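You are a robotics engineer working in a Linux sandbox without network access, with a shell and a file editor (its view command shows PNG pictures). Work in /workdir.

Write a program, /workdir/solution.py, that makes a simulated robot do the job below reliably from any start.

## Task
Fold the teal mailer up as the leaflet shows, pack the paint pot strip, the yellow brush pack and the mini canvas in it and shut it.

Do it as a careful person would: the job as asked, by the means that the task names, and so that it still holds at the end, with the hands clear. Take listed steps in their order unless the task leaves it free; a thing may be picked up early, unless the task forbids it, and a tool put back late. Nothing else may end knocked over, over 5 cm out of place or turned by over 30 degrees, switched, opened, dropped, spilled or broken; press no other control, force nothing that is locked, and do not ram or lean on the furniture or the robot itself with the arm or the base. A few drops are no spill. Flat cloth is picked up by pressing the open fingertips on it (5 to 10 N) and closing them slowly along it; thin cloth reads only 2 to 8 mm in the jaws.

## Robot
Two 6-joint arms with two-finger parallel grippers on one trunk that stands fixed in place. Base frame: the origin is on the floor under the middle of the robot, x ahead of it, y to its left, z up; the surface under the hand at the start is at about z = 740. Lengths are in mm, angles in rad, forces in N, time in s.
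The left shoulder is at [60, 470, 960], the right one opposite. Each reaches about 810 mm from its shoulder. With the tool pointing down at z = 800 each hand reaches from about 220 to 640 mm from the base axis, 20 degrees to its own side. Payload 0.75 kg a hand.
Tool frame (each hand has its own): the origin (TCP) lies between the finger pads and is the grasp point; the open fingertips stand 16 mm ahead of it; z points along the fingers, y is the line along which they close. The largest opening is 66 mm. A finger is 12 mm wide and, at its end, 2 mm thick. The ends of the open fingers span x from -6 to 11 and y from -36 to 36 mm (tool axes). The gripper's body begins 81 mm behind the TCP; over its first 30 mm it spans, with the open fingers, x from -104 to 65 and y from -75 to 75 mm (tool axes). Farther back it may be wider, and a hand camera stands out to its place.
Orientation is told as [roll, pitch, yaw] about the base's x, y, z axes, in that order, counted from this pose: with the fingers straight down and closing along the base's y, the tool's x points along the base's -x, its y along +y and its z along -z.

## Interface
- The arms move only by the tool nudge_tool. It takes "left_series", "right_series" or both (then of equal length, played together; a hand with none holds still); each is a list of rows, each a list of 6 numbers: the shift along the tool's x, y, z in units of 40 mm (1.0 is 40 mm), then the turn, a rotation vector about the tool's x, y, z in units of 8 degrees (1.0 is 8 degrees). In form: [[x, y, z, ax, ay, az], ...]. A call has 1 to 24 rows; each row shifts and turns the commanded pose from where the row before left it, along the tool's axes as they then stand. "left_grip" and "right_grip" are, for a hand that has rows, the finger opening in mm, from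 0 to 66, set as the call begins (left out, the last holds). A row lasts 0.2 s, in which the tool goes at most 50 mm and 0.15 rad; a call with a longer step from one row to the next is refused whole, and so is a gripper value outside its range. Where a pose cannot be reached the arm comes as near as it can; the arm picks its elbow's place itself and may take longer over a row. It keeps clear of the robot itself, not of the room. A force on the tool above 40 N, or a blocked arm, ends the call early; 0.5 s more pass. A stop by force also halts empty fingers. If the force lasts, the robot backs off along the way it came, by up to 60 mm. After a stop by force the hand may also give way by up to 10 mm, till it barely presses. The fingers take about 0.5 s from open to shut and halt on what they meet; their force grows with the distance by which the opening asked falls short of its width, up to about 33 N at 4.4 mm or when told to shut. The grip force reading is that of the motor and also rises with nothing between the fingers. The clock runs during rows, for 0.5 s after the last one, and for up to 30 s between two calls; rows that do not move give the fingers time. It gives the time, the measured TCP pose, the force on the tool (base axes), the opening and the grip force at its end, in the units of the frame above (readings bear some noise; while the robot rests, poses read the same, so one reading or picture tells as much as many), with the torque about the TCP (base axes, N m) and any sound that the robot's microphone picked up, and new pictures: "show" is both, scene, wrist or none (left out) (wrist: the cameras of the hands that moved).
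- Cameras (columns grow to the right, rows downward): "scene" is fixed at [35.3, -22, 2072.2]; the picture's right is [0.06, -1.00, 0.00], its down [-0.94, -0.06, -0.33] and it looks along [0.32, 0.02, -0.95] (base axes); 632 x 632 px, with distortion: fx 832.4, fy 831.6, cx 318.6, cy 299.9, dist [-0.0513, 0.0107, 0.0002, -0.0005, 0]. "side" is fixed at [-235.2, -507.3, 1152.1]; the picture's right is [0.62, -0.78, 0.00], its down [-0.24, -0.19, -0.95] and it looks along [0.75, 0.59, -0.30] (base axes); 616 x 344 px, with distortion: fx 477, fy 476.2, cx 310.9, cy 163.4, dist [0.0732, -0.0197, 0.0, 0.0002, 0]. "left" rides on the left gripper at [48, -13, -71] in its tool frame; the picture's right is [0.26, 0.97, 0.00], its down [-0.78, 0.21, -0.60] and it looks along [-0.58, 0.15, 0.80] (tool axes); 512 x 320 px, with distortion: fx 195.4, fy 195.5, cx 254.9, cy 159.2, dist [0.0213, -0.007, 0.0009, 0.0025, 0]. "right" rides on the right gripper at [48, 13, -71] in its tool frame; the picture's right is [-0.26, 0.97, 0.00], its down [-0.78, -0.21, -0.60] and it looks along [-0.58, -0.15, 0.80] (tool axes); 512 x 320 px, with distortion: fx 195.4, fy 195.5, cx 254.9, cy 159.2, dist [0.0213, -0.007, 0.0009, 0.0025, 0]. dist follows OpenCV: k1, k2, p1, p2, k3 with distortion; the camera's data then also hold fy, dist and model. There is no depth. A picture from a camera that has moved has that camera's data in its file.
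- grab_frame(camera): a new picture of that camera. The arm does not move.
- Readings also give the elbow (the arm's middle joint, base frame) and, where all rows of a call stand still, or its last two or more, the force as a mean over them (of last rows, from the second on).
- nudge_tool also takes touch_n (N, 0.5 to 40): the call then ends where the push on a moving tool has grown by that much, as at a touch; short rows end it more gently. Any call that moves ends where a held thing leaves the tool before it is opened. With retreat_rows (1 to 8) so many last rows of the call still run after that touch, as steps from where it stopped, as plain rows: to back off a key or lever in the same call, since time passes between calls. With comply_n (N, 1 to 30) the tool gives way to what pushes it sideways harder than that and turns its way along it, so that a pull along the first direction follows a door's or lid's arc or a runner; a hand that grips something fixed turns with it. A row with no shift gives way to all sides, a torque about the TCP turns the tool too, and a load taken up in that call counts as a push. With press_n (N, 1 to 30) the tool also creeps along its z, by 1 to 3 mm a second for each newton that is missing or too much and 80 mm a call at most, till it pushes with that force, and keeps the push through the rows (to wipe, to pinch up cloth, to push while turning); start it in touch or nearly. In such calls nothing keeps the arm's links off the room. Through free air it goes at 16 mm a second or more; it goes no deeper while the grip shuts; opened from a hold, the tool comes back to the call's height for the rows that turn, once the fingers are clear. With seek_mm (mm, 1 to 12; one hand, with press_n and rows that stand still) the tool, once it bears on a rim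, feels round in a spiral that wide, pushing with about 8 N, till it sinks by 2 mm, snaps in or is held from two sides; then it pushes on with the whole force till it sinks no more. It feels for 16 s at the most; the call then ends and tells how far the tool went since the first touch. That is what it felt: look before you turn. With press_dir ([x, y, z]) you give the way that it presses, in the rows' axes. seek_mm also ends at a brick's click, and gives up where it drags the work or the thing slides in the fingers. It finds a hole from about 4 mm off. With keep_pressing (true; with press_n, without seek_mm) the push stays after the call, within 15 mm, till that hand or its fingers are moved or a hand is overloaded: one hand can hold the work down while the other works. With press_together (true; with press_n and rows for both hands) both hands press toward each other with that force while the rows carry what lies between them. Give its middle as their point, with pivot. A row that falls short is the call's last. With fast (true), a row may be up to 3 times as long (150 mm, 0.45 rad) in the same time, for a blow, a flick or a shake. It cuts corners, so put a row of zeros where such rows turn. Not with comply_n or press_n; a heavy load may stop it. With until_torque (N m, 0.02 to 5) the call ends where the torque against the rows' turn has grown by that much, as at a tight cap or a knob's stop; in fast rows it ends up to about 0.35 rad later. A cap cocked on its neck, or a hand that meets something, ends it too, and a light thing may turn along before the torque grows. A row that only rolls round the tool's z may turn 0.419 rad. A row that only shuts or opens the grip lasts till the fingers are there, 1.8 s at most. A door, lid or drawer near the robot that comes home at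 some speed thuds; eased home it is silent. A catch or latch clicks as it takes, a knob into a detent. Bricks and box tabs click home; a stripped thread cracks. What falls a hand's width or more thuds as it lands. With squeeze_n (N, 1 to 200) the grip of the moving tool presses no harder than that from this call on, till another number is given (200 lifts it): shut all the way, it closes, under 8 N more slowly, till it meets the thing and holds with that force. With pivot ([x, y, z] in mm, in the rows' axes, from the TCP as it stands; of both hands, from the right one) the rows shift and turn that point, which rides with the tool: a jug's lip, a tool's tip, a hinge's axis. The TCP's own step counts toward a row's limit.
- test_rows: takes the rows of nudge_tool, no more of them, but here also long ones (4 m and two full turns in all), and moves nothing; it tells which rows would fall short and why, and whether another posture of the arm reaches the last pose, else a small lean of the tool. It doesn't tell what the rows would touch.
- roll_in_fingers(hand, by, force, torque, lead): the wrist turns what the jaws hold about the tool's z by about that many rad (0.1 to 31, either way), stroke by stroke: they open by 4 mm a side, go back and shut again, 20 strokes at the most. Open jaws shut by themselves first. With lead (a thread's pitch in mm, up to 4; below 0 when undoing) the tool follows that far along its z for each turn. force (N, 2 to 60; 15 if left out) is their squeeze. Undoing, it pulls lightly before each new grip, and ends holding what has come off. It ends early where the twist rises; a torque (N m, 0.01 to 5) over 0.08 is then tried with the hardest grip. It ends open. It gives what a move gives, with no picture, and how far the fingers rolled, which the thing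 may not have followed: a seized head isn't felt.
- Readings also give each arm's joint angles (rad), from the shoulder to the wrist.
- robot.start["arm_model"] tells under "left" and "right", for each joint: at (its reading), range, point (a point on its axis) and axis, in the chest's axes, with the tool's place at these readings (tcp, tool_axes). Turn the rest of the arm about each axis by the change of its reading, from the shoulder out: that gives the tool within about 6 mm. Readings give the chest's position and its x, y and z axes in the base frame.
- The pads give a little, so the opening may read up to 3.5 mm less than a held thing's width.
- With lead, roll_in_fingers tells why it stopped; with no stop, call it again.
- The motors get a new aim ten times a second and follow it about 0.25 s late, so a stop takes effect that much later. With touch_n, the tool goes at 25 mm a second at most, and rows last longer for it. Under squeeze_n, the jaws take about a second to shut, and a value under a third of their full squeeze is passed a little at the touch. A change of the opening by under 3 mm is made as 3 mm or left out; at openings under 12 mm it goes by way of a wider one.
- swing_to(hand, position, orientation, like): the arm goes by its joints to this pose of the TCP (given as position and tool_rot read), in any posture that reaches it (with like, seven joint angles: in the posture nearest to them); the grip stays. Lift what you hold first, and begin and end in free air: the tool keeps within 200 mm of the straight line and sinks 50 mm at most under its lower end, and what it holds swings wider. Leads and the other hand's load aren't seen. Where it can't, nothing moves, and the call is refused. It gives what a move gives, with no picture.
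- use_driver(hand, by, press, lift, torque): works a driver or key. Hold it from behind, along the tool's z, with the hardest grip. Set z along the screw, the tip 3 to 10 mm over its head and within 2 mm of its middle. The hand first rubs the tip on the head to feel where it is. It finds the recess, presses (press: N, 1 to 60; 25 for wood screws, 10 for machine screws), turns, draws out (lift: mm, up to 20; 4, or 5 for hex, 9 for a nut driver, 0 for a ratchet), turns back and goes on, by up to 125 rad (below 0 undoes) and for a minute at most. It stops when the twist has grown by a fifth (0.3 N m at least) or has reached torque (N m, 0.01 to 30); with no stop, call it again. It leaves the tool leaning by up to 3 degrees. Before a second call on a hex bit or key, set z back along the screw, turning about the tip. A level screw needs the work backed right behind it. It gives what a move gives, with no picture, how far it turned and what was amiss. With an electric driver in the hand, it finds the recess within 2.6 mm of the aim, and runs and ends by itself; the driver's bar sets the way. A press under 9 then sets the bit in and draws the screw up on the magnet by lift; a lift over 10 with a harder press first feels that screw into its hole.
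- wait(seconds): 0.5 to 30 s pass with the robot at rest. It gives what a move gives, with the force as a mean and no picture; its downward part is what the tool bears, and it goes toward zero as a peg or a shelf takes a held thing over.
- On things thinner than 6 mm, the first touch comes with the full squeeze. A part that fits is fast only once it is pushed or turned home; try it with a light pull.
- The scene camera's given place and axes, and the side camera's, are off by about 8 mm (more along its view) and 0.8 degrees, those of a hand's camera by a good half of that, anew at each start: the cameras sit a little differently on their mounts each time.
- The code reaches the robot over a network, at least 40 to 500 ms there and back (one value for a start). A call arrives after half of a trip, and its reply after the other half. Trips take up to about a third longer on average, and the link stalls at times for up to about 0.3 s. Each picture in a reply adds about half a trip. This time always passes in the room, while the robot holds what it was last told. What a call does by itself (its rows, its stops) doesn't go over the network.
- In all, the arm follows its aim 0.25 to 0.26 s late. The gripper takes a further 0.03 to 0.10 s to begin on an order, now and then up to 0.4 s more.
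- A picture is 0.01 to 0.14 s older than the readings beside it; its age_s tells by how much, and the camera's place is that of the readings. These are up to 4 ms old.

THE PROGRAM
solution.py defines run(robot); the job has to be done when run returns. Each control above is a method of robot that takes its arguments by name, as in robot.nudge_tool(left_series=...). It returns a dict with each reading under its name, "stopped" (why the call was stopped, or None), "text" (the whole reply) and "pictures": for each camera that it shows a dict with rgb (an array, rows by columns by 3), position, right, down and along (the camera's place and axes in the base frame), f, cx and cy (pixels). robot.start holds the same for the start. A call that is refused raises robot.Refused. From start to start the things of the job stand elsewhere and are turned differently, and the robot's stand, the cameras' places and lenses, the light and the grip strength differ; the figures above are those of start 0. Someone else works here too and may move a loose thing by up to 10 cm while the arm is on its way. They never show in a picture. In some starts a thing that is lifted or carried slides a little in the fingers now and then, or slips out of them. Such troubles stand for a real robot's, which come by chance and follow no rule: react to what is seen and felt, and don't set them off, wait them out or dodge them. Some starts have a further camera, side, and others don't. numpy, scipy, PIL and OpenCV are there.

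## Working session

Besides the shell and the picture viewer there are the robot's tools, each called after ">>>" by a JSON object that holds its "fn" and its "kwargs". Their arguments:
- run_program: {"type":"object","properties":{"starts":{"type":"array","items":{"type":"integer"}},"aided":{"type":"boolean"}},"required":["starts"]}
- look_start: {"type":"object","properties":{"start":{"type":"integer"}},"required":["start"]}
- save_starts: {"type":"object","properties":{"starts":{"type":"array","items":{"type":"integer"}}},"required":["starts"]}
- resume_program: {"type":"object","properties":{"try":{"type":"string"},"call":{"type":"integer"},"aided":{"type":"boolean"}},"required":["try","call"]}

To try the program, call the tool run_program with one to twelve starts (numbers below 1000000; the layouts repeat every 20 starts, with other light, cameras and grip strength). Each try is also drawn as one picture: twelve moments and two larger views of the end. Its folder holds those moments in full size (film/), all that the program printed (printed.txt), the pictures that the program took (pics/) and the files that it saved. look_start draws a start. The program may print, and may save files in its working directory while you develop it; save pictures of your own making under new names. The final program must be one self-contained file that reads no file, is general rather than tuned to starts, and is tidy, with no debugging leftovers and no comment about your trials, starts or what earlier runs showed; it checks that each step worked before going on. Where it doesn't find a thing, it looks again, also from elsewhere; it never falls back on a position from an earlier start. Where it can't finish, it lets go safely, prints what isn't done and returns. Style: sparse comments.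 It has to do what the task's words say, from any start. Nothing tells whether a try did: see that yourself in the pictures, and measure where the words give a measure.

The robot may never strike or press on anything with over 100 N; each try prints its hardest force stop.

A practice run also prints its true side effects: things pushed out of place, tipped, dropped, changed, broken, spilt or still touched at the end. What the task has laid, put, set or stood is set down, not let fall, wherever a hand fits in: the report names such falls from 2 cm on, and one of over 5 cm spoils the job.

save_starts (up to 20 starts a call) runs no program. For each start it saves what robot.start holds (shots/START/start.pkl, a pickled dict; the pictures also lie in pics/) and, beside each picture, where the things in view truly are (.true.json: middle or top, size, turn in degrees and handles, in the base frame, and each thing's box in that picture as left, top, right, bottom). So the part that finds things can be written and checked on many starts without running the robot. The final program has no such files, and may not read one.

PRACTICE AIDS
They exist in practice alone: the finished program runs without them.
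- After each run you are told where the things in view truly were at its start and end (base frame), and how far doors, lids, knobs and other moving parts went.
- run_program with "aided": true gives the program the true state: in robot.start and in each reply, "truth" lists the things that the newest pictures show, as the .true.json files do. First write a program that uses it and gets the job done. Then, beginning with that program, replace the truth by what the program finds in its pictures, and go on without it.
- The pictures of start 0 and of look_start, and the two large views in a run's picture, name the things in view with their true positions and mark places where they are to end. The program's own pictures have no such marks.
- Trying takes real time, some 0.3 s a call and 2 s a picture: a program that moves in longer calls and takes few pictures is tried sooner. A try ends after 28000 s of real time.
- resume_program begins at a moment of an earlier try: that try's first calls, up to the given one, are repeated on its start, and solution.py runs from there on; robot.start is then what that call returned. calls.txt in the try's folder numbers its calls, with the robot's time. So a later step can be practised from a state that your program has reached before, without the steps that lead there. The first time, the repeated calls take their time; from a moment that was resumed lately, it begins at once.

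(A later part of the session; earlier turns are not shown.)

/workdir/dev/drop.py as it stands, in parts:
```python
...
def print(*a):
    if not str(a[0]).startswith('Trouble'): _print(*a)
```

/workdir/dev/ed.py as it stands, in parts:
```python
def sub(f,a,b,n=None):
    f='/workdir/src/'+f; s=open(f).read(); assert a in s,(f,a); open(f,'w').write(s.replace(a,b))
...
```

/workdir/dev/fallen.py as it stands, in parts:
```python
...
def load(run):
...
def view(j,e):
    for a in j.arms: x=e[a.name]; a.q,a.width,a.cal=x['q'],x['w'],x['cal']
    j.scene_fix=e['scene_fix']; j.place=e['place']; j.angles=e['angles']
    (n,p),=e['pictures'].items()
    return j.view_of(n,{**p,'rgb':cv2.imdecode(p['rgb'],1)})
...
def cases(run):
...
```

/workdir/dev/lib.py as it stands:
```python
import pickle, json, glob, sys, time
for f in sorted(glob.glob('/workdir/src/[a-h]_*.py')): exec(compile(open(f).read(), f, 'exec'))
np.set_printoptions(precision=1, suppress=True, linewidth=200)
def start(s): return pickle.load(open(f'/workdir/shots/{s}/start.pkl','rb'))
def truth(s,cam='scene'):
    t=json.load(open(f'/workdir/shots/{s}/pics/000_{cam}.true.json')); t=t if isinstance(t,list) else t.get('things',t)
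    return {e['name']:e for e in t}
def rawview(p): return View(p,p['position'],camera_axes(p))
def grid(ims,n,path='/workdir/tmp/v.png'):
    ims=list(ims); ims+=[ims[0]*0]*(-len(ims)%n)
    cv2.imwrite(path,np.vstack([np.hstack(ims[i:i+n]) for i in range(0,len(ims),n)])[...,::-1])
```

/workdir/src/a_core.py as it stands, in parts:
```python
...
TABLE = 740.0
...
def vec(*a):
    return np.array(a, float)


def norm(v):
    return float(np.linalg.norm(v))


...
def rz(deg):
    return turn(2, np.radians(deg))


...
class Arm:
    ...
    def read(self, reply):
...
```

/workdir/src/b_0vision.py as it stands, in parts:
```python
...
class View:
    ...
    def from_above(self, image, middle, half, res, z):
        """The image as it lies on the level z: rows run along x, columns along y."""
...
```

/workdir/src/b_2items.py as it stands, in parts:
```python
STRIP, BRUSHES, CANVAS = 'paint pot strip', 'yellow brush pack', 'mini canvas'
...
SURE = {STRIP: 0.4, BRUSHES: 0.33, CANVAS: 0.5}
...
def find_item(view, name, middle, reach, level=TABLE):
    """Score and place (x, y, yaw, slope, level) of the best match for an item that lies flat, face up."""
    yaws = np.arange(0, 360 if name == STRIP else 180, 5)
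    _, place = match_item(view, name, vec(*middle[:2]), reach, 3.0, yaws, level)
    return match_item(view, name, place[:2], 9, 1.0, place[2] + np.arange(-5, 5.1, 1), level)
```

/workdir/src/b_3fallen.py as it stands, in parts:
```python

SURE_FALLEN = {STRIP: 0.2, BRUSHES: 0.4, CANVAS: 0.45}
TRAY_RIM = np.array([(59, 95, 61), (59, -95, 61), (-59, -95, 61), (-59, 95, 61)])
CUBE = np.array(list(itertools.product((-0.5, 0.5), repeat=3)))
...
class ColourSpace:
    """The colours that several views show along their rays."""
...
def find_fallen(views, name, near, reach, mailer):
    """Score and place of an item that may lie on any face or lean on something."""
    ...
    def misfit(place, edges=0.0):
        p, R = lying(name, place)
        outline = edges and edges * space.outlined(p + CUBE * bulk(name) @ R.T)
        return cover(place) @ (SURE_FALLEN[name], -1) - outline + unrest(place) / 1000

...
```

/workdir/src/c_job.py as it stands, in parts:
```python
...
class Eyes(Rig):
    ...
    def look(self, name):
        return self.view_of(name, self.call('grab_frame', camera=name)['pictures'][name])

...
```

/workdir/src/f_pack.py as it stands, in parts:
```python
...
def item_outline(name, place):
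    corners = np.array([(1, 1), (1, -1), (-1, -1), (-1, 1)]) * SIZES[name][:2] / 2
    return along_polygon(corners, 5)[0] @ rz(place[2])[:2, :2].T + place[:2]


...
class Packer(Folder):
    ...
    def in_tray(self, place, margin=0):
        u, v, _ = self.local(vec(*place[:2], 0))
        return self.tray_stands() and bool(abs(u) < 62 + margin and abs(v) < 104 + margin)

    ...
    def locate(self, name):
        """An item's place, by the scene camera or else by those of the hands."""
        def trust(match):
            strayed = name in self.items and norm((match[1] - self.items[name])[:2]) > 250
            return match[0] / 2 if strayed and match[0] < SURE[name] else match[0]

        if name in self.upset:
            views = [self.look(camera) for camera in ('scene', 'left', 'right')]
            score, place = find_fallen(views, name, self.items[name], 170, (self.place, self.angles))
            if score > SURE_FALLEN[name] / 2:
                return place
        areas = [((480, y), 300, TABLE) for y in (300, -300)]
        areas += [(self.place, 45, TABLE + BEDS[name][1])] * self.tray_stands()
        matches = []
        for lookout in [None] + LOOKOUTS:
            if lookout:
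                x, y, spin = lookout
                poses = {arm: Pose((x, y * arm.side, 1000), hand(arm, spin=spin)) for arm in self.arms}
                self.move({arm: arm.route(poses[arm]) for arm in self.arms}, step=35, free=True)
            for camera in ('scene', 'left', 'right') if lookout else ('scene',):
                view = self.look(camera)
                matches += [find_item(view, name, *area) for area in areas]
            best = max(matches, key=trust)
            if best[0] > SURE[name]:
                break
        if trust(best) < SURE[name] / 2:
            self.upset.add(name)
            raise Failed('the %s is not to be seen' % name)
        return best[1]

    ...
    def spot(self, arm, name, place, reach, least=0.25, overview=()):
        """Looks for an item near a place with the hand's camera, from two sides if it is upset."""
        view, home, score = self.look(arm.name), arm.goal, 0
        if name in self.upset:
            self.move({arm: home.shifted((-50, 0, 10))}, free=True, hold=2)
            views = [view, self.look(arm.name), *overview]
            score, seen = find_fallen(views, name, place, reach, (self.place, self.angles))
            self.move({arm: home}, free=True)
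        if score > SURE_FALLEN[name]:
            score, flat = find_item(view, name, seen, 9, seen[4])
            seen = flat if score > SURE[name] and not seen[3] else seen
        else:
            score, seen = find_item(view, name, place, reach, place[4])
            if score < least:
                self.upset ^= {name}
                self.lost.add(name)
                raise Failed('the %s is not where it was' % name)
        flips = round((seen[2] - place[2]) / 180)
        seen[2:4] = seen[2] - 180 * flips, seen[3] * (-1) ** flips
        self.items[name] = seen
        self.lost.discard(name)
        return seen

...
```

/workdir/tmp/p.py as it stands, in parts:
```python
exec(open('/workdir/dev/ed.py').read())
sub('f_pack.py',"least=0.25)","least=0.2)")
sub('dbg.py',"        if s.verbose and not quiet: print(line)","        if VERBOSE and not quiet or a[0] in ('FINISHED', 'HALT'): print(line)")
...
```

View /workdir/tmp/v.png

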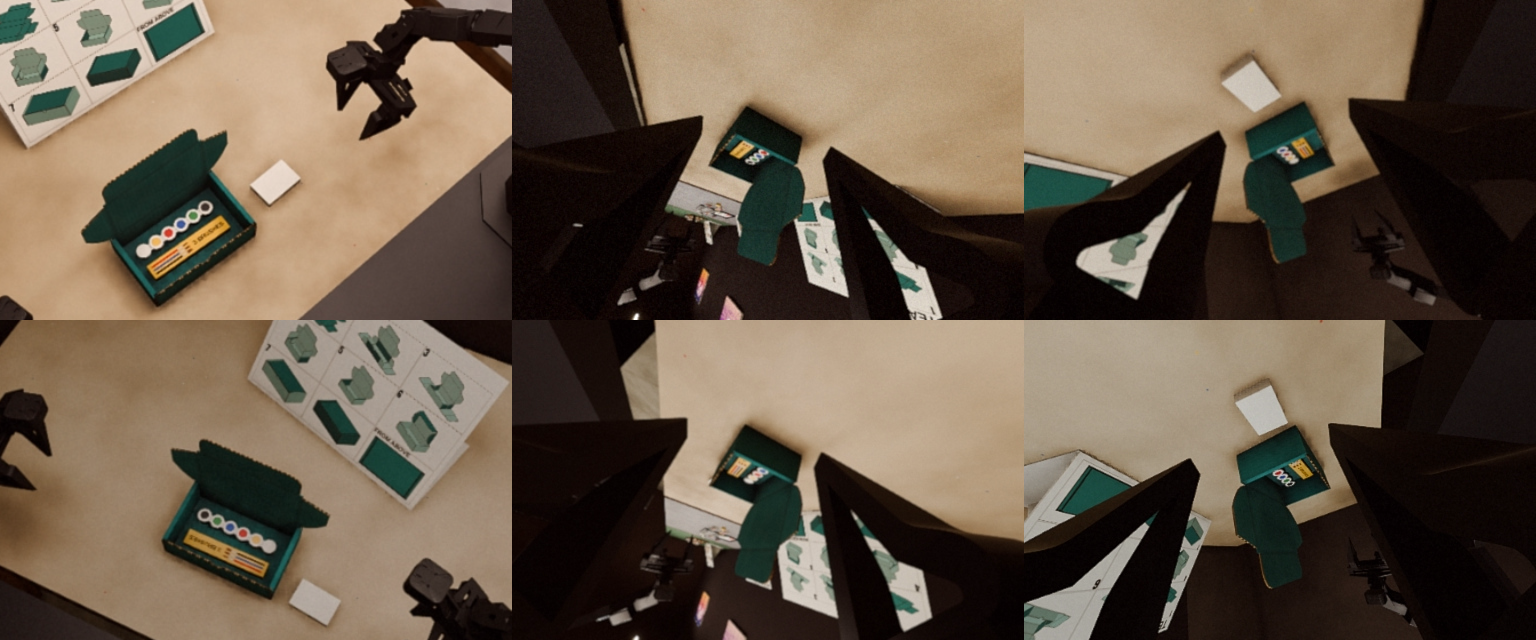

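```bash
cd /workdir && cat > tmp/x.py <<'E'
exec(open('/workdir/dev/fallen.py').read().split("if __name__")[0])
for run,ns in (('090_start49',(670,671,672)),('090_start54',(687,688,689))):
    L,j=load(run); idx={e['n']:k for k,e in enumerate(L)}
    vs=[view(j,L[idx[n]]) for n in ns]
    m=(j.place,j.angles); print(run,j.place)
    for near in ((400,-80),(400,-120),(400,-185)):
        print(near, find_fallen(vs,CANVAS,vec(*near),170,m))
    print([find_item(vs[0],CANVAS,(480,y),300,TABLE) for y in (300,-300)])
    print(L[idx[ns[0]]].keys())
E
python3 tmp/x.py; sed -n '/^ *657 DROP/,+6p' runs/090_start49/lines.txt; cat src/c_job.py | sed -n 1,152p
```

```text
090_start49 [413.3  11.1  -2.4]
(400, -80) (np.float64(0.7126226209721739), array([438.4,  18.1, 266.4,  -0. , 764.8]))
(400, -120) (np.float64(0.7176738716621235), array([438.5,  17.9, 266.3,   0. , 765. ]))
(400, -185) (np.float64(0.656987213623395), array([ 399.9, -182.6,   90.4,   -0. ,  741.4]))
[(np.float32(-0.022512257), array([758.,  78.,  86.,   0., 740.])), (np.float32(0.7305479), array([ 398., -179.,   92.,    0.,  740.]))]
dict_keys(['n', 'name', 'where', 'text', 't', 'left', 'right', 'truth', 'pictures', 'scene_fix', 'place', 'angles', 'loose', 'fix'])
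090_start54 [420.9  16.1  -1.1]
(400, -80) (np.float64(0.6257975609683192), array([422. ,  13.4, 264.3,   0. , 764. ]))
(400, -120) (np.float64(0.6170724358793043), array([421.9,  13.7, 264.2,  -0. , 763.6]))
(400, -185) (np.float64(0.5889683953514095), array([ 383.4, -157.6,  262.5,   -0. ,  741.4]))
[(np.float32(-0.07827681), array([237., 481.,  90.,   0., 740.])), (np.float32(0.72964525), array([ 382., -157.,   83.,    0.,  740.]))]
dict_keys(['n', 'name', 'where', 'text', 't', 'left', 'right', 'truth', 'pictures', 'scene_fix', 'place', 'angles', 'loose', 'fix'])
657 DROP mc 92 lies [ -17. -193.] yaw 2 z 8.0 tilt 180 
  657 TROUBLE test drop [('pack', 1730), ('lay_in_tray', 1714), ('travel', 2111)]
  658 let_go/let_go L [-78 297 167] e[-1 -1  0] F[0 0 1] w66.0 | box [-4 -1 -2] t0 z0 
  659 let_go/let_go L [-80 311 192] e[-2  0 -1] F[ 0 -1 -3] w66.0 | box [-4 -1 -2] t0 z0 
  660 let_go/let_go L [-81 351 260] e[-2  0 -1] F[ 0 -1 -2] w66.0 | box [-4 -1 -2] t0 z0 
  661 let_go/let_go R [-35 -80 175] e[0 0 1] F[ 1  1 -2] w0.0 | box [-4 -1 -2] t0 z0 
  662 let_go/let_go R [-43 -80 205] e[0 0 1] F[ 0  0 -3] w0.0 | box [-4 -1 -2] t0 z0 llw=4


WALL_STATES = [(0, 0, 0), (12, 8, 8), (25, 20, 12), (40, 40, 30), (52, 58, 51), (65, 65, 65), (78, 75, 85),
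               (50, 22, 3), (28, 60, 3), (50, 60, 8), (90, 81, 98)]
RANGES = {'back wall': (0, 110), 'front wall': (0, 110), 'lid': (0, 90), 'tuck flap': (0, 90),
          **{side + ' lid wing': (0, 100) for side in SIDES.values()},
          **{side + end + ' ear': (-50, 90) for side in SIDES.values() for end in (' front', ' back')}}


def tool(lean_u=0, lean_v=0, spin=0):
    """Tool axes: the hand leans toward +u and +v by these angles, and is spun about its fingers."""
    return expm(np.radians(vec(-lean_v, lean_u, 0))) @ rz(spin) @ DOWN


def hand(arm, lean_u=0, lean_out=0, spin=0):
    """The same, mirrored for the right hand."""
    return tool(lean_u, lean_out * arm.side, spin * arm.side)


def wall_angles(side, state):
    return {side + ' ' + part: angle for part, angle in zip(('outer wall', 'wall top', 'inner wall'), state)}


class Eyes(Rig):
    """Knows where the mailer is (place: x, y, yaw) and how far each of its creases is folded (angles)."""

    def __init__(self, robot):
        super().__init__(robot)
        self.scene_fix = np.zeros(6)
        self.place = None
        self.angles = dict.fromkeys(HINGES, 0.0)
        self.loose, self.moving = set(), set()

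    def view_of(self, name, picture):
        if name == 'scene':
            view = View(picture, picture['position'], camera_axes(picture))
            view.nudge(self.scene_fix)
        else:
            arm = self.left if name == 'left' else self.right
            view = View(picture, *arm.camera_pose(arm.joints_of(picture)))
        for arm in self.arms:
            if arm.name != name:
                view.hide(arm.balls())
        return view

    def look(self, name):
        return self.view_of(name, self.call('grab_frame', camera=name)['pictures'][name])

    def at(self, p, R, force=(0, 0, 0)):
        """A pose that is given in the mailer's frame."""
        M = rz(self.place[2])
        return Pose(on_table(self.place, vec(*p)), M @ R, M @ vec(*force))

    def local(self, p):
        return rz(-self.place[2]) @ (p - vec(*self.place[:2], TABLE))

    def tips(self, arm):
        return self.local(arm.pose().p)

    def parked(self, arm):
        return Pose((130, 190 * arm.side, 1000), hand(arm, spin=-70))

    def ready(self, arm):
        return Pose((self.place[0] - 70, self.place[1] + 300 * arm.side, TABLE + 170), hand(arm, 0, 30, -75))

    def calibrate(self):
        """Finds both arms' errors, the scene camera's and the blank's place from views of the blank."""
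        stations = [(330, 170, 940, 0, 10, -20), (400, 130, 860, -20, 0, 20), (330, 150, 830, 10, 45, -70),
                    (430, 170, 850, 0, 20, -125), (340, 120, 820, 0, 0, -60), (340, 130, 820, -20, 0, 15),
                    (400, 140, 840, 15, 50, -20), (330, 130, 850, 20, 15, -100)]
        for arm in self.arms:
            self.swing(arm, self.parked(arm))
        for _ in range(3):
            before = self.sight_from_scene()
            self.place = before[1][3]
            sights = []
            for x, y, z, *turns in stations:
                poses = {arm: Pose((x, y * arm.side, z), hand(arm, *turns)) for arm in self.arms}
                pictures = self.move(poses, step=35, free=True, hold=2, show='wrist')['pictures']
                for arm in self.arms:
                    sight = sight_blank(self.view_of(arm.name, pictures[arm.name]), self.place)
                    if sight is not None:
                        sights.append((arm, arm.joints_of(pictures[arm.name]), sight))
                self.solve_calibration(before, sights)
            self.move({arm: [arm.goal.shifted((0, 40 * arm.side, 100)), self.parked(arm)] for arm in self.arms},
                      step=35, free=True)
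            after = self.sight_from_scene()
            still = norm(after[1][3] - self.place) < 9
            if still and min(sum(sight[0] is arm for sight in sights) for arm in self.arms) > 4:
                return
        raise Failed('the hand cameras could not be matched to the blank')

    def sight_from_scene(self):
        for _ in range(3):
            picture = self.call('grab_frame', camera='scene')['pictures']['scene']
            sight = sight_blank(self.view_of('scene', picture), vec(320, 0, 0), half=500, spread=66)
            if sight is not None:
                return (picture['position'], camera_axes(picture)), sight
        raise Failed('no flat mailer in sight')

    def solve_calibration(self, scene, sights):
        sigma = np.r_[CAL_SIGMA, CAL_SIGMA, [10.0] * 3, np.radians([0.8] * 3), 100, 100, 20]
        mean = np.r_[np.zeros(36), self.place]
        (c, R), scene_sight = scene

        def errors(z):
            x = mean + z * sigma
            cal = {self.left: x[:15], self.right: x[15:30]}
            out = [sight_error(sight, *arm.camera_pose(q, cal[arm]), x[36:]) for arm, q, sight in sights]
            out = [e / (1 + e @ e / 40) ** 0.25 for e in out]
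            return np.concatenate([z, sight_error(scene_sight, c + x[30:33], expm(x[33:36]) @ R, x[36:])] + out)

        now = np.r_[self.left.cal, self.right.cal, self.scene_fix, self.place]
        x = mean + least_squares(errors, (now - mean) / sigma, method='lm', xtol=1e-4, ftol=1e-4).x * sigma
        self.left.cal, self.right.cal, self.scene_fix, self.place = x[:15], x[15:30], x[30:36], x[36:]
        for arm in self.arms:
            arm.goal = arm.pose(arm.aim)

    def expect(self, angles):
        self.angles.update(angles)
        self.loose.update(angles)
        self.moving.update(angles)

    def survey(self):
        """With both hands out of the way: the mailer's place and angles, from all three cameras."""
        for lift in (0, 50, 100):
            self.move({arm: arm.route(self.ready(arm).shifted(UP * lift)) for arm in self.arms}, step=35, free=True)
            self.move({arm: arm.goal for arm in self.arms}, grip=dict.fromkeys(self.arms, 66))
            views = [self.look(name) for name in ('scene', 'left', 'right')]
            found = search_mailer(views[0], self.place, self.angles, 200, 45)
            starts = [found] if norm(found - self.place) < 12 else [found, self.place]
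            fits = [self.fit_from(views, place) for place in starts]
            place, angles, agreeing = max(fits, key=lambda fit: overlap(views, *fit[:2]))
            if agreeing > 120:
                self.place = place
                self.angles.update({name: angles[name] for name in self.loose})
                return
        raise Failed('the mailer is not to be seen')

    def fit_from(self, views, place):
        choices = [[{name: angle} for angle in range(low, high + 1, 10)]
                   for name, (low, high) in RANGES.items() if name in self.moving]
        choices += [[wall_angles(side, state) for state in WALL_STATES]
                    for side in SIDES.values() if side + ' outer wall' in self.moving]
        place = fit_mailer(views, place, self.angles, self.loose, (14, 8))[0]
        return fit_mailer(views, place, search_angles(views, place, self.angles, choices), self.loose)

    def glance(self):
        """Follows a small shift of the mailer while the hands stay at work."""
        place, _, agreeing = fit_mailer([self.look('scene')], self.place, self.angles, self.loose)
        if agreeing > 80:
            self.place = place
```

```bash
cd /workdir && cat > tmp/x.py <<'E'
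exec(open('/workdir/dev/fallen.py').read().split("if __name__")[0])
ims=[]
for run,ns in (('090_start49',(670,671,672)),('090_start54',(687,688,689))):
    L,j=load(run); idx={e['n']:k for k,e in enumerate(L)}
    vs=[view(j,L[idx[n]]) for n in ns]
    m=(j.place,j.angles)
    sp=ColourSpace(vs,vec(410,-60,TABLE),m)
    for (eye,maps,w),v in zip(sp.views,vs):
        rgb=np.nan_to_num(v.from_above(v.rgb,sp.middle,340,2.0,sp.LEVEL))
        c=slice(70,270)
        ims.append(np.uint8(np.clip(rgb,0,255))[c,c])
        ims.append(np.uint8(np.dstack([maps[CANVAS]*255,maps[CANVAS]*255,(1-maps['in sight'])*200]))[c,c])
grid([cv2.resize(i,(256,256)) for i in ims],6)
E
python3 tmp/x.py
```

```text
(no output)
```

View /workdir/tmp/v.png

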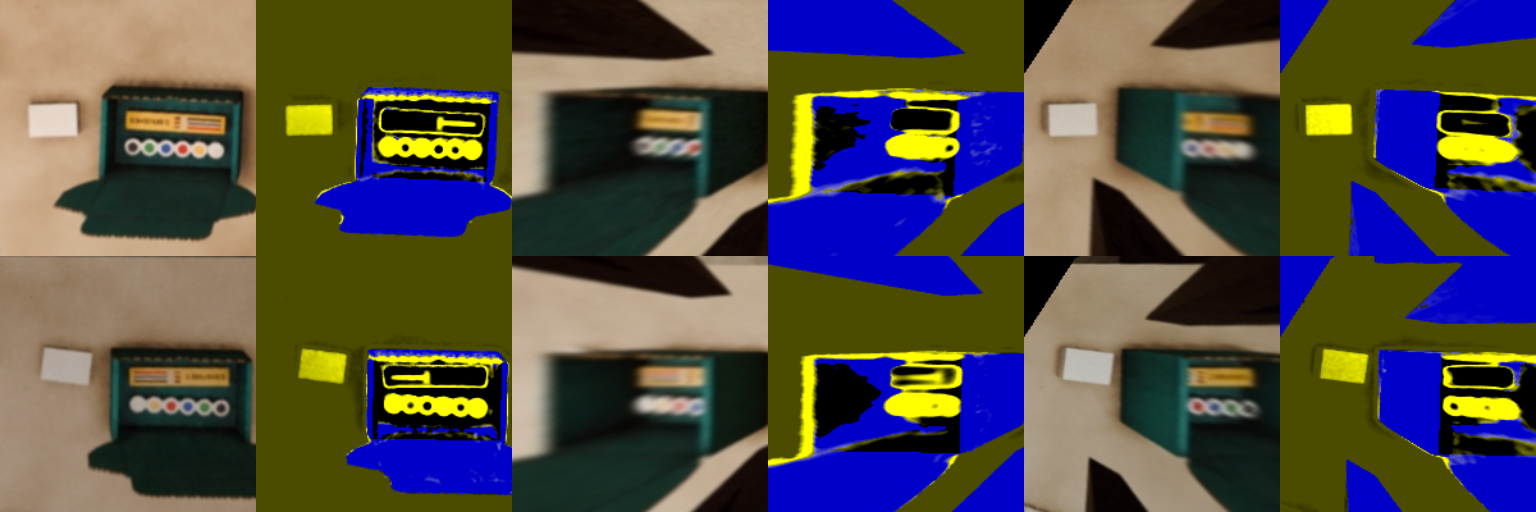

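```bash
cd /workdir && cat > tmp/x.py <<'E'
exec(open('/workdir/dev/fallen.py').read().split("if __name__")[0])
from multiprocessing import Pool
def one(run):
    L,j=load(run); idx={e['n']:k for k,e in enumerate(L)}; out=[]
    for n,kind,name,vs,t,mailer in cases(run):
        if name!=CANVAS or kind!='spot': continue
        u=rz(-mailer[0][2])@(t[0]-vec(*mailer[0][:2],740))
        sc,p=find_fallen(vs,name,t[0] if run[-2:]!='54' else mailer[0],132,mailer)
        s=[find_item(vs[0],CANVAS,mailer[0],132,l) for l in (741.4,760)]
        out.append('%s %s true u%d v%d z%d tilt %d | fallen %.2f e%d | flat %s'%(run[-6:],n,*u,t[2],sc,norm(p[:2]-t[0][:2]),' '.join('%.2f e%d'%(a,norm(b[:2]-t[0][:2])) for a,b in s)))
    return out
for o in Pool(2).map(one,['090_start%d'%i for i in range(48,56)]+['089_start%d'%i for i in range(40,48)]):
    for l in o: print(l)
E
python3 tmp/x.py; sed -n 1,60p src/b_1mailer.py
```

```text
tart48 643 true u-18 v-47 z27 tilt 0 | fallen 0.97 e1 | flat 0.53 e15 1.28 e1
tart48 677 true u-14 v-1 z27 tilt 0 | fallen 0.98 e1 | flat 0.27 e1 1.12 e1
tart48 696 true u4 v0 z32 tilt 12 | fallen 0.97 e0 | flat 0.24 e18 0.46 e6
tart49 638 true u-18 v-51 z27 tilt 0 | fallen 0.99 e0 | flat 0.51 e7 1.28 e0
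tart49 644 true u-18 v-51 z27 tilt 0 | fallen 0.98 e1 | flat 0.57 e14 1.15 e1
tart49 678 true u-7 v-192 z8 tilt 180 | fallen 0.55 e162 | flat -0.21 e205 -0.20 e206
tart49 683 true u-7 v-192 z8 tilt 180 | fallen 0.55 e157 | flat 0.15 e234 0.04 e222
tart49 688 true u-7 v-192 z8 tilt 180 | fallen 0.69 e161 | flat -0.02 e278 -0.48 e219
tart49 694 true u-7 v-192 z8 tilt 180 | fallen 0.52 e159 | flat 0.22 e271 0.16 e262
tart50 631 true u-28 v-144 z8 tilt 0 | fallen 0.95 e1 | flat 0.25 e174 0.24 e176
tart50 667 true u-21 v-1 z27 tilt 0 | fallen 0.98 e0 | flat 0.38 e2 1.15 e1
tart50 673 true u-21 v-1 z27 tilt 0 | fallen 0.99 e1 | flat 0.23 e5 1.09 e0
tart50 695 true u6 v-1 z30 tilt 6 | fallen 0.98 e1 | flat 0.24 e16 0.56 e4
tart51 735 true u-28 v-137 z32 tilt 45 | fallen 0.92 e0 | flat 0.60 e83 0.40 e36
tart51 770 true u-28 v-144 z8 tilt 0 | fallen 0.93 e7 | flat 0.27 e163 0.27 e145
tart51 797 true u2 v1 z29 tilt 4 | fallen 0.98 e4 | flat 0.19 e5 0.58 e1
tart52 684 true u-17 v-2 z27 tilt 0 | fallen 0.98 e0 | flat 0.35 e12 1.09 e1
tart52 709 true u-17 v-2 z27 tilt 0 | fallen 0.98 e1 | flat 0.38 e9 1.24 e1
tart52 715 true u-17 v-2 z27 tilt 0 | fallen 0.98 e0 | flat 0.36 e14 1.07 e1
tart52 742 true u-18 v-2 z27 tilt 0 | fallen 0.98 e1 | flat 0.33 e12 1.08 e1
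tart52 778 true u-12 v-69 z50 tilt 40 | fallen 0.99 e1 | flat 0.32 e3 0.24 e183
tart52 799 true u8 v3 z33 tilt 13 | fallen 0.97 e0 | flat 0.25 e20 0.56 e5
tart53 661 true u-26 v3 z23 tilt 32 | fallen 0.95 e1 | flat 0.34 e2 0.70 e3
tart53 690 true u-27 v2 z23 tilt 31 | fallen 0.95 e1 | flat 0.35 e2 0.69 e3
tart53 718 true u-27 v3 z23 tilt 30 | fallen 0.94 e1 | flat 0.36 e3 0.64 e5
tart53 755 true u-31 v3 z24 tilt 36 | fallen 0.92 e1 | flat 0.28 e5 0.43 e3
tart53 784 true u-30 v2 z24 tilt 36 | fallen 0.93 e2 | flat 0.39 e2 0.45 e4
tart53 815 true u-30 v1 z24 tilt 35 | fallen 0.94 e2 | flat 0.28 e2 0.54 e3
tart53 839 true u-31 v1 z24 tilt 33 | fallen 0.95 e2 | flat 0.26 e2 0.56 e3
tart53 869 true u-50 v1 z29 tilt 89 | fallen 0.68 e9 | flat 0.06 e108 0.07 e93
tart54 694 true u-25 v-114 z128 tilt 16 | fallen 0.53 e87 | flat -0.10 e158 -0.01 e148
tart54 699 true u-25 v-114 z128 tilt 16 | fallen 0.55 e175 | flat 0.05 e130 0.05 e115
tart54 708 true u-25 v-114 z128 tilt 16 | fallen 0.77 e117 | flat 0.22 e99 0.30 e202
tart54 715 true u-25 v-114 z128 tilt 16 | fallen 0.79 e121 | flat -0.06 e108 -0.07 e102
tart54 736 true u8 v-221 z128 tilt 16 | fallen 0.59 e277 | flat 0.09 e280 0.15 e248
tart54 758 true u9 v-221 z128 tilt 16 | fallen 0.48 e265 | flat 0.21 e283 0.19 e294
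tart54 781 true u9 v-221 z128 tilt 16 | fallen 0.64 e275 | flat 0.06 e284 0.14 e246
tart54 801 true u9 v-221 z128 tilt 16 | fallen 0.65 e277 | flat 0.10 e288 0.10 e252
tart55 614 true u-23 v-131 z36 tilt 58 | fallen 0.94 e0 | flat 0.35 e99 0.23 e63
tart55 648 true u-11 v-126 z37 tilt 63 | fallen 0.92 e0 | flat 0.22 e100 0.23 e64
tart55 666 true u4 v-6 z29 tilt 5 | fallen 0.97 e2 | flat 0.27 e13 0.66 e1
tart42 639 true u-21 v-155 z8 tilt 0 | fallen 0.84 e3 | flat 0.22 e192 0.16 e191
tart42 674 true u-20 v-244 z8 tilt 0 | fallen 0.83 e4 | flat 0.36 e221 0.39 e205
tart42 697 true u2 v1 z33 tilt 13 | fallen 0.97 e1 | flat 0.19 e35 0.43 e7
tart43 572 true u-22 v-53 z27 tilt 0 | fallen 0.99 e2 | flat 0.40 e9 1.21 e1
tart43 577 true u-22 v-53 z27 tilt 0 | fallen 0.97 e2 | flat 0.55 e15 0.76 e1
tart43 582 true u-22 v-53 z27 tilt 0 | fallen 0.99 e2 | flat 0.38 e9 1.20 e1
tart43 587 true u-22 v-53 z27 tilt 0 | fallen 0.96 e1 | flat 0.53 e15 0.82 e3
tart43 607 true u-22 v-53 z27 tilt 0 | fallen 0.99 e2 | flat 0.40 e8 1.18 e0
tart43 612 true u-22 v-53 z27 tilt 0 | fallen 0.96 e1 | flat 0.51 e14 0.78 e1
tart43 617 true u-22 v-53 z27 tilt 0 | fallen 0.99 e2 | flat 0.43 e9 1.24 e1
tart43 622 true u-22 v-53 z27 tilt 0 | fallen 0.96 e1 | flat 0.53 e14 0.78 e1
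tart43 642 true u-22 v-53 z27 tilt 0 | fallen 0.96 e2 | flat 0.44 e10 1.14 e1
tart43 647 true u-22 v-53 z27 tilt 0 | fallen 0.96 e0 | flat 0.53 e14 0.73 e3
tart43 652 true u-22 v-53 z27 tilt 0 | fallen 0.99 e2 | flat 0.40 e9 1.21 e1
tart43 678 true u-15 v-48 z27 tilt 0 | fallen 1.00 e1 | flat 0.38 e8 1.17 e1
tart43 684 true u-15 v-48 z27 tilt 0 | fallen 0.94 e0 | flat 0.35 e30 0.70 e2
tart43 690 true u-15 v-48 z27 tilt 0 | fallen 1.00 e1 | flat 0.36 e8 1.17 e1
tart43 696 true u-15 v-48 z27 tilt 0 | fallen 0.93 e0 | flat 0.42 e28 0.75 e1
tart43 716 true u-15 v-48 z27 tilt 0 | fallen 1.00 e1 | flat 0.38 e8 1.17 e1
tart43 722 true u-15 v-48 z27 tilt 0 | fallen 0.82 e28 | flat 0.24 e29 0.12 e15
tart43 728 true u-15 v-48 z27 tilt 0 | fallen 0.97 e1 | flat 0.35 e8 1.17 e1
tart43 734 true u-15 v-48 z27 tilt 0 | fallen 0.92 e4 | flat 0.28 e28 0.40 e5
tart44 640 true u-17 v0 z27 tilt 0 | fallen 0.98 e2 | flat 0.29 e14 1.03 e1
tart45 644 true u-19 v-74 z52 tilt 45 | fallen 0.95 e1 | flat 0.26 e200 0.26 e192
tart45 679 true u-17 v-83 z56 tilt 60 | fallen 0.89 e1 | flat 0.35 e14 0.16 e12
tart45 684 true u-17 v-83 z56 tilt 60 | fallen 0.90 e1 | flat 0.31 e13 0.40 e12
tart45 702 true u8 v0 z29 tilt 5 | fallen 0.98 e3 | flat 0.34 e16 0.78 e0
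tart46 708 true u-25 v-1 z27 tilt 0 | fallen 0.99 e1 | flat 0.42 e1 1.19 e2
tart46 715 true u-25 v-1 z27 tilt 0 | fallen 0.98 e0 | flat 0.33 e18 1.13 e1
tart47 617 true u-18 v-159 z8 tilt 0 | fallen 0.90 e1 | flat 0.22 e190 0.27 e149
tart47 622 true u-18 v-159 z8 tilt 0 | fallen 0.92 e2 | flat 0.32 e180 0.35 e165
tart47 657 true u-11 v-9 z27 tilt 0 | fallen 0.99 e1 | flat 0.34 e7 1.03 e1
tart47 663 true u-11 v-9 z27 tilt 0 | fallen 0.98 e0 | flat 0.27 e1 1.05 e0


HINGES = [name for name, panel in PANELS.items() if panel.parent]
PANEL_EDGES = {name: [np.c_[a, np.zeros(len(a))] for a in along_polygon(panel.outline, 5)]
               for name, panel in PANELS.items()}


def faces(view, place, angles):
    """For each panel the turn and shift that take its outline to the face that the camera sees."""
    M, out = rz(place[2]), {}
    for name, (R, t) in folded(angles).items():
        R, t = M @ R, vec(place[0], place[1], TABLE) + M @ t
        out[name] = R, t + R[:, 2] * CARD * ((view.c - t) @ R[:, 2] > 0)
    return out


def raised_panels(place, angles):
    """Points all over those panels that stand up from the table, in a tree for quick distances."""
    filled = lambda rim: np.linspace(rim, rim.mean(0), 10).reshape(-1, 3)
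    points = np.concatenate([filled(PANEL_EDGES[name][0]) @ R.T + t for name, (R, t) in folded(angles).items()])
    return KDTree(on_table(place, points[points[:, 2] > 15]))


def silhouette(view, place, angles):
    mask = np.zeros(view.card.shape, np.uint8)
    for name, (R, t) in faces(view, place, angles).items():
        corners = PANELS[name].corners @ R[:, :2].T + t
        if view.depth(corners).min() > 20:
            cv2.fillPoly(mask, [np.int32(np.clip(view.project(corners), -9000, 9000) * 16)], 1, shift=4)
    return mask


def overlap(views, place, angles):
    """Teal area within the model's silhouette, less the area of backdrop within it, in square mm."""
    return sum(view.card[silhouette(view, place, angles) > 0].sum() * view.mm_per_pixel(place) ** 2 for view in views)


def search_mailer(view, place, angles, reach, spread):
    """Coarse place of the part-folded mailer, by matching its silhouette."""
    res, pad, z = 5.0, 68, TABLE + 20
    n = int(reach / res)
    card = np.nan_to_num(view.from_above(view.card, place, (n + pad) * res, res, z))
    best = 0, place
    for yaw in place[2] + np.arange(-spread, spread + 1, 3):
        shape = view.from_above(np.float32(silhouette(view, vec(*place[:2], yaw), angles)), place, pad * res, res, z)
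        match = cv2.matchTemplate(card, np.nan_to_num(shape), cv2.TM_CCORR)
        i, j = np.unravel_index(match.argmax(), match.shape)
        if match[i, j] > best[0]:
            best = match[i, j], vec(place[0] + (i - n) * res, place[1] + (j - n) * res, yaw)
    return best[1]


def silhouette_edges(view, place, angles, radius):
    """For each panel: those of its points that lie on the silhouette, where they are seen, and the normals there."""
    mask = np.float32(cv2.morphologyEx(silhouette(view, place, angles), cv2.MORPH_CLOSE, np.ones((5, 5))))
    found = {}
    for name, (R, t) in faces(view, place, angles).items():
        points, ways = PANEL_EDGES[name]
        at, normal = edge_normals(view, points @ R.T + t, ways @ R.T)
        behind, ahead = sample(mask, np.stack([at - 2.5 * normal, at + 2.5 * normal]))
```

```bash
cd /workdir && dev/sum2 089_start46 | grep -E "mc|canvas|FINISH|HALT" | tail -8; cat src/g_lid.py
```

```text
661 locate mc [319 -450 0 0 740] err [0 -2] 0 z0 tilt 0 sc 0.63 5
 663 spot mc [318 -451 0 0 740] err [1 -1] 0 z0 tilt 0 sc 0.63
 668 spot mc [318 -451 0 0 740] err [1 -1] 0 z0 tilt 0 sc 0.63
684 DROP mc 0 lies [-25 -1] yaw 1 z 27.0 tilt 0 
699 locate mc [405 19 353 -0 767] err [-3 11] 85 z7 tilt 0 sc 0.95 3
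 708 spot mc [394 19 267 -0 759] err [-3 -0] 0 z0 tilt 0 sc 0.99
 715 spot mc [394 17 267 -0 762] err [-0 -0] 0 z2 tilt 0 sc 0.98
870 FINISHED


def on_lid(name, u, v, lid=0, flap=0):
    return on_panel(name, {'back wall': 90, 'lid': lid, name: lid if name == 'lid' else flap}, u, v)


class Closer(Packer):
    """Creases the lid's flaps and shuts it."""

    def crease_tuck_flap(self):
        arm = self.left

        def path(t):
            p, M = on_lid('tuck flap', 262, 58, np.interp(t, [0, 40], [0, -4]), t)
            return p, M @ ry(90) @ hand(arm, 0, 66, 90), -4 * UP * np.clip(t / 30, 0, 1)

        self.move({arm: arm.route(self.at((-20, 220, 260), hand(arm, 0, 50, 60)))}, grip={arm: 44}, free=True)
        self.clasp(self.right, v=28, z=30, lean=8)
        begin = min(self.angles['tuck flap'], 50)
        start = self.at(*path(begin)).pushing()
        self.reach({arm: arm.route(start.backed(85))}, tolerance=3)
        self.reach({arm: start}, step=12)
        self.pinch(arm, 'the tuck flap')
        self.expect({'tuck flap': 64})
        self.sweep(arm, path, [begin, 55, 85, 115], most=0)
        self.pause(4)
        self.ease(arm, path, [115, 69])
        self.move({arm: arm.goal}, grip={arm: 30}, hold=2)
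        self.move({arm: [arm.goal.backed(80), arm.goal.backed(130)]}, step=15, free=True)
        self.unclasp(self.right)

    def crease_wing(self, arm):
        name = arm.name + ' lid wing'

        def path(t):
            R = hand(arm, np.interp(t, [20, 100], [8, -15]), np.interp(t, [40, 100], [50, 58]), -90)
            give = np.interp(t, [-20, 0, 20, 65, 100, 140], [0, 3, 11, 10, 3, -4])
            p, M = on_lid(name, 176, arm.side * np.interp(t, [20, 65], [132, 128]), give, max(t, 0))
            return p + touching(-M[:, 2], R) - vec(min(t, 0), 0, 0), R, np.zeros(3)

        self.clasp(self.other(arm), v=28, z=30, lean=8)
        start = self.at(*path(-20))
        self.reach({arm: arm.route(start.backed(50).shifted(30 * UP)) + [start]}, grip={arm: 0}, tolerance=3)
        self.expect({name: 93})
        self.sweep(arm, path, [-20, 10, 30, 50, 70, 100, 130, 150, 164], 3, most=6, step=6)
        self.pause(4)
        self.ease(arm, path, [164, 72], step=10)
        self.move({arm: arm.goal.backed(70)}, free=True)
        self.unclasp(self.other(arm))

    def lower_lid(self):
        """A fingertip on the lid's top edge leads it down, so that its crease takes a set."""
        arm = self.left

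        def path(t):
            p, M = on_lid('lid', 240.2, -10, t)
            return (p + vec(np.interp(t, [0, 60], [-1, 5]), 0, 3), hand(arm, 0, np.interp(t, [0, 70], [45, 30]), 0),
                    -M[:, 0] * np.interp(t, [0, 15, 30, 50, 80], [13, 13, 6, 3, 0]))

        self.move({arm: arm.route(self.at((-70, 180, 240), hand(arm, 0, 20, -60)))}, grip={arm: 0}, free=True)
        begin = self.angles['lid'] - 1
        p, R, force = path(begin)
        self.reach({arm: arm.route(self.at(p + vec(-10, 50, 45), R)) + [self.at(p + 16 * UP, R)]}, tolerance=2)
        self.move({arm: [self.at(p + 2 * UP, R, -3 * UP), self.at(p, R, force)]}, step=4)
        self.expect({'lid': 52})
        self.sweep(arm, path, [begin] + [t for t in (12, 26, 45, 65, 84) if t > begin + 4], 3, most=6, step=4)
        self.pause(5)
        self.ease(arm, path, [84, 42], step=8)
        self.move({arm: arm.goal.shifted(30 * UP)}, free=True)

    def tuck_in(self, v):
        """The left jaws take the lid's edge in their crook: one finger bends the flap in, the other leads the lid down.
        The right hand backs the tray."""
        left, right = self.arms
        R = hand(left, -38, 0, -90)
        half = 18 * jaw(R, UP)

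        def crook(lid, inward):
            p, M = on_lid('lid', 240.2 - inward, v, lid)
            return p - M[:, 2] * CARD / 2 - half + 2 * M[:, 0] * (half @ M[:, 0])

        for lean in (45, 55, 62):
            behind = partial(self.at, R=hand(right, 10, lean, -90))
            if right.reaches(behind((84, v + 14, 42))):
                break
        clear = behind((84, v + 14, 42))
        self.move({left: left.route(self.at((-90, 150, 190), hand(left, -30, 5, -90)))}, grip={left: 36}, free=True)
        self.reach({right: right.route(clear.backed(140)) + [clear]}, grip={right: 0}, tolerance=4)
        self.move({right: behind((72, v + 14, 42))}, step=4)
        p = crook(43, -24)
        self.reach({left: left.route(self.at(p + vec(-15, 0, 25), R)) + [self.at(p, R)]}, tolerance=3)
        extra, shift = np.zeros(3), np.zeros(3)
        for lid, inward, push, down in ((55, -3, 3, 1), (57, 9, 5, 1), (58, 15, 5.5, 1), (62, 16, 5.5, 2),
                                        (68, 15, 4.5, 3), (75, 10, 2.5, 4)):
            p, force = crook(lid, inward), vec(push, 0, -down) + extra
            self.move({left: self.at(p + shift, R, force),
                       right: behind((72, v + 14, 42), force=(-0.45 * force[0], 0, 0))}, step=5)
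            shift[0] = self.tips(right)[0] - 72
            extra = np.clip(extra + (p + shift - self.tips(left)) * (0.16, 0.1, 0.2), -3, 3)
        self.move({right: [clear, clear.backed(140)]}, step=15)

    def shut_lid(self):
        arm, v = self.left, -25

        def on_top(lid, lean, opening, force):
            p, M = on_lid('lid', 208, v, lid)
            R = hand(arm, lean, np.interp(lean, [-25, 7], [4, 16]), -90)
            return self.at(p - M[:, 2] * CARD / 2 - opening / 2 * jaw(R, vec(1, 0, 0)), R, -force * UP)

        if self.angles['lid'] < 63:
            self.tuck_in(v)
            self.move({arm: on_top(76, -25, 36, 3)}, step=4, hold=0)
        else:
            self.reach({arm: arm.route(on_top(58, -10, 48, 0).shifted(30 * UP))}, grip={arm: 48})
        self.expect({'lid': 89, 'tuck flap': 89})
        self.move({arm: [on_top(78, -10, 48, 3), on_top(81, 7, 48, 3), on_top(90, 7, 48, 6)]}, grip={arm: 48}, step=4)
        self.move({arm: on_top(90, 7, 48, 14)}, hold=18)
        self.move({arm: [on_top(88, 7, 48, 0), arm.goal.pushing().shifted(70 * UP)]}, step=8)
```

```bash
cd /workdir && cp -r src old/src_090 && cat > tmp/e.py <<'E'
exec(open('/workdir/dev/ed.py').read())
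sub('b_3fallen.py',"SURE_FALLEN = {STRIP: 0.2, BRUSHES: 0.4, CANVAS: 0.45}\n",
"BREAK_EVEN = {STRIP: 0.2, BRUSHES: 0.4, CANVAS: 0.45}\nSURE_FALLEN = {**BREAK_EVEN, CANVAS: 0.8}  # the strip's white rings look much like a canvas\n")
sub('b_3fallen.py',"(SURE_FALLEN[name], -1)","(BREAK_EVEN[name], -1)")
sub('f_pack.py',"""        if name in self.upset:
            views = [self.look(camera) for camera in ('scene', 'left', 'right')]
            score, place = find_fallen(views, name, self.items[name], 170, (self.place, self.angles))
            if score > SURE_FALLEN[name] / 2:
                return place
        areas = [((480, y), 300, TABLE) for y in (300, -300)]
""","""        areas = [((480, y), 300, TABLE) for y in (300, -300)]
        if name in self.upset:
            views = [self.look(camera) for camera in ('scene', 'left', 'right')]
            score, place = max((find_item(views[0], name, *area) for area in areas), key=trust)
            if score > SURE[name] and not any(self.in_tray(p, 8) for p in item_outline(name, place)):
                return place
            score, place = find_fallen(views, name, self.items[name], 170, (self.place, self.angles))
            if score > BREAK_EVEN[name] / 2:
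                return place
""")
sub('f_pack.py',"            if score < least:\n","            if score < (SURE[name] if name in self.upset else least):\n")
E
cat dev/ed.py; python3 tmp/e.py; diff -r old/src_090 src; grep -n "def locate" -A22 src/dbg.py; grep -n "def spot" -A14 src/dbg.py;  grep -n "find_item\|find_fallen" src/dbg.py
```

```text
def sub(f,a,b,n=None):
    f='/workdir/src/'+f; s=open(f).read(); assert a in s,(f,a); open(f,'w').write(s.replace(a,b))
def between(f,a,b,new):
    f='/workdir/src/'+f; s=open(f).read(); i=s.index(a); k=s.index(b,i) if b else len(s); open(f,'w').write(s[:i]+new+s[k:])
diff -r old/src_090/b_3fallen.py src/b_3fallen.py
3c3,4
< SURE_FALLEN = {STRIP: 0.2, BRUSHES: 0.4, CANVAS: 0.45}
---
> BREAK_EVEN = {STRIP: 0.2, BRUSHES: 0.4, CANVAS: 0.45}
> SURE_FALLEN = {**BREAK_EVEN, CANVAS: 0.8}  # the strip's white rings look much like a canvas
121c122
<         return cover(place) @ (SURE_FALLEN[name], -1) - outline + unrest(place) / 1000
---
>         return cover(place) @ (BREAK_EVEN[name], -1) - outline + unrest(place) / 1000
diff -r old/src_090/f_pack.py src/f_pack.py
56a57
>         areas = [((480, y), 300, TABLE) for y in (300, -300)]
58a60,62
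>             score, place = max((find_item(views[0], name, *area) for area in areas), key=trust)
>             if score > SURE[name] and not any(self.in_tray(p, 8) for p in item_outline(name, place)):
>                 return place
60c64
<             if score > SURE_FALLEN[name] / 2:
---
>             if score > BREAK_EVEN[name] / 2:
62d65
<         areas = [((480, y), 300, TABLE) for y in (300, -300)]
131c134
<             if score < least:
---
>             if score < (SURE[name] if name in self.upset else least):
90:    def locate(s, name):
91-        n = s.n; p = super().locate(name); s.say('locate', ab(name), np.round(p), s.item_error(name, p), s.n - n, quiet=s.n - n < 2); return p
92-
93-    def spot(s, arm, name, *a, **k):
94-        p = super().spot(arm, name, *a, **k); s.say('spot', ab(name), np.round(p), s.item_error(name, p), quiet=True); return p
95-
96-    def seat_in_fingers(s, arm, name, along):
97-        x = super().seat_in_fingers(arm, name, along); o = ''
98-        if name in s.T:
99-            now = arm.pose(); o = 'true %s tilt %s' % (np.round((now.R @ tool(along).T).T @ (vec(*s.item(name)[:2], s.T[name]['centre'][2]) - now.p)), s.T[name]['tilt'])
100-        m = cv2.matchTemplate(x, getattr(s, 'seat0', x)[:, 20:-20], cv2.TM_CCOEFF_NORMED); s.seat0 = x
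101-        s.say('seat', ab(name), m.argmax() - 20, round(float(m.max()), 2), o, quiet=True); return x
102-
103-    def attempt(s, what, action):
104-        s.tries[what] = s.tries.get(what, 0) + 1
105-        if s.tries[what] > MAX_TRIES: raise Halt('tries')
106-        s.say('>', what, quiet=True)
107-        def wrapped():
108-            try: action()
109-            except Exception as e: s.say('TROUBLE', str(e)[:80], [(f.name, f.lineno) for f in traceback.extract_tb(e.__traceback__)][1:-1], quiet=isinstance(e, Failed)); raise
110-        before = {n: s.T[n].get('now', 0) for n in s.T}
111-        super().attempt(what, wrapped)
112-        o = ''
93:    def spot(s, arm, name, *a, **k):
94-        p = super().spot(arm, name, *a, **k); s.say('spot', ab(name), np.round(p), s.item_error(name, p), quiet=True); return p
95-
96-    def seat_in_fingers(s, arm, name, along):
97-        x = super().seat_in_fingers(arm, name, along); o = ''
98-        if name in s.T:
99-            now = arm.pose(); o = 'true %s tilt %s' % (np.round((now.R @ tool(along).T).T @ (vec(*s.item(name)[:2], s.T[name]['centre'][2]) - now.p)), s.T[name]['tilt'])
100-        m = cv2.matchTemplate(x, getattr(s, 'seat0', x)[:, 20:-20], cv2.TM_CCOEFF_NORMED); s.seat0 = x
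101-        s.say('seat', ab(name), m.argmax() - 20, round(float(m.max()), 2), o, quiet=True); return x
102-
103-    def attempt(s, what, action):
104-        s.tries[what] = s.tries.get(what, 0) + 1
105-        if s.tries[what] > MAX_TRIES: raise Halt('tries')
106-        s.say('>', what, quiet=True)
107-        def wrapped():
16:SC = [0]; _ff = find_fallen
17:def find_fallen(*a):
```

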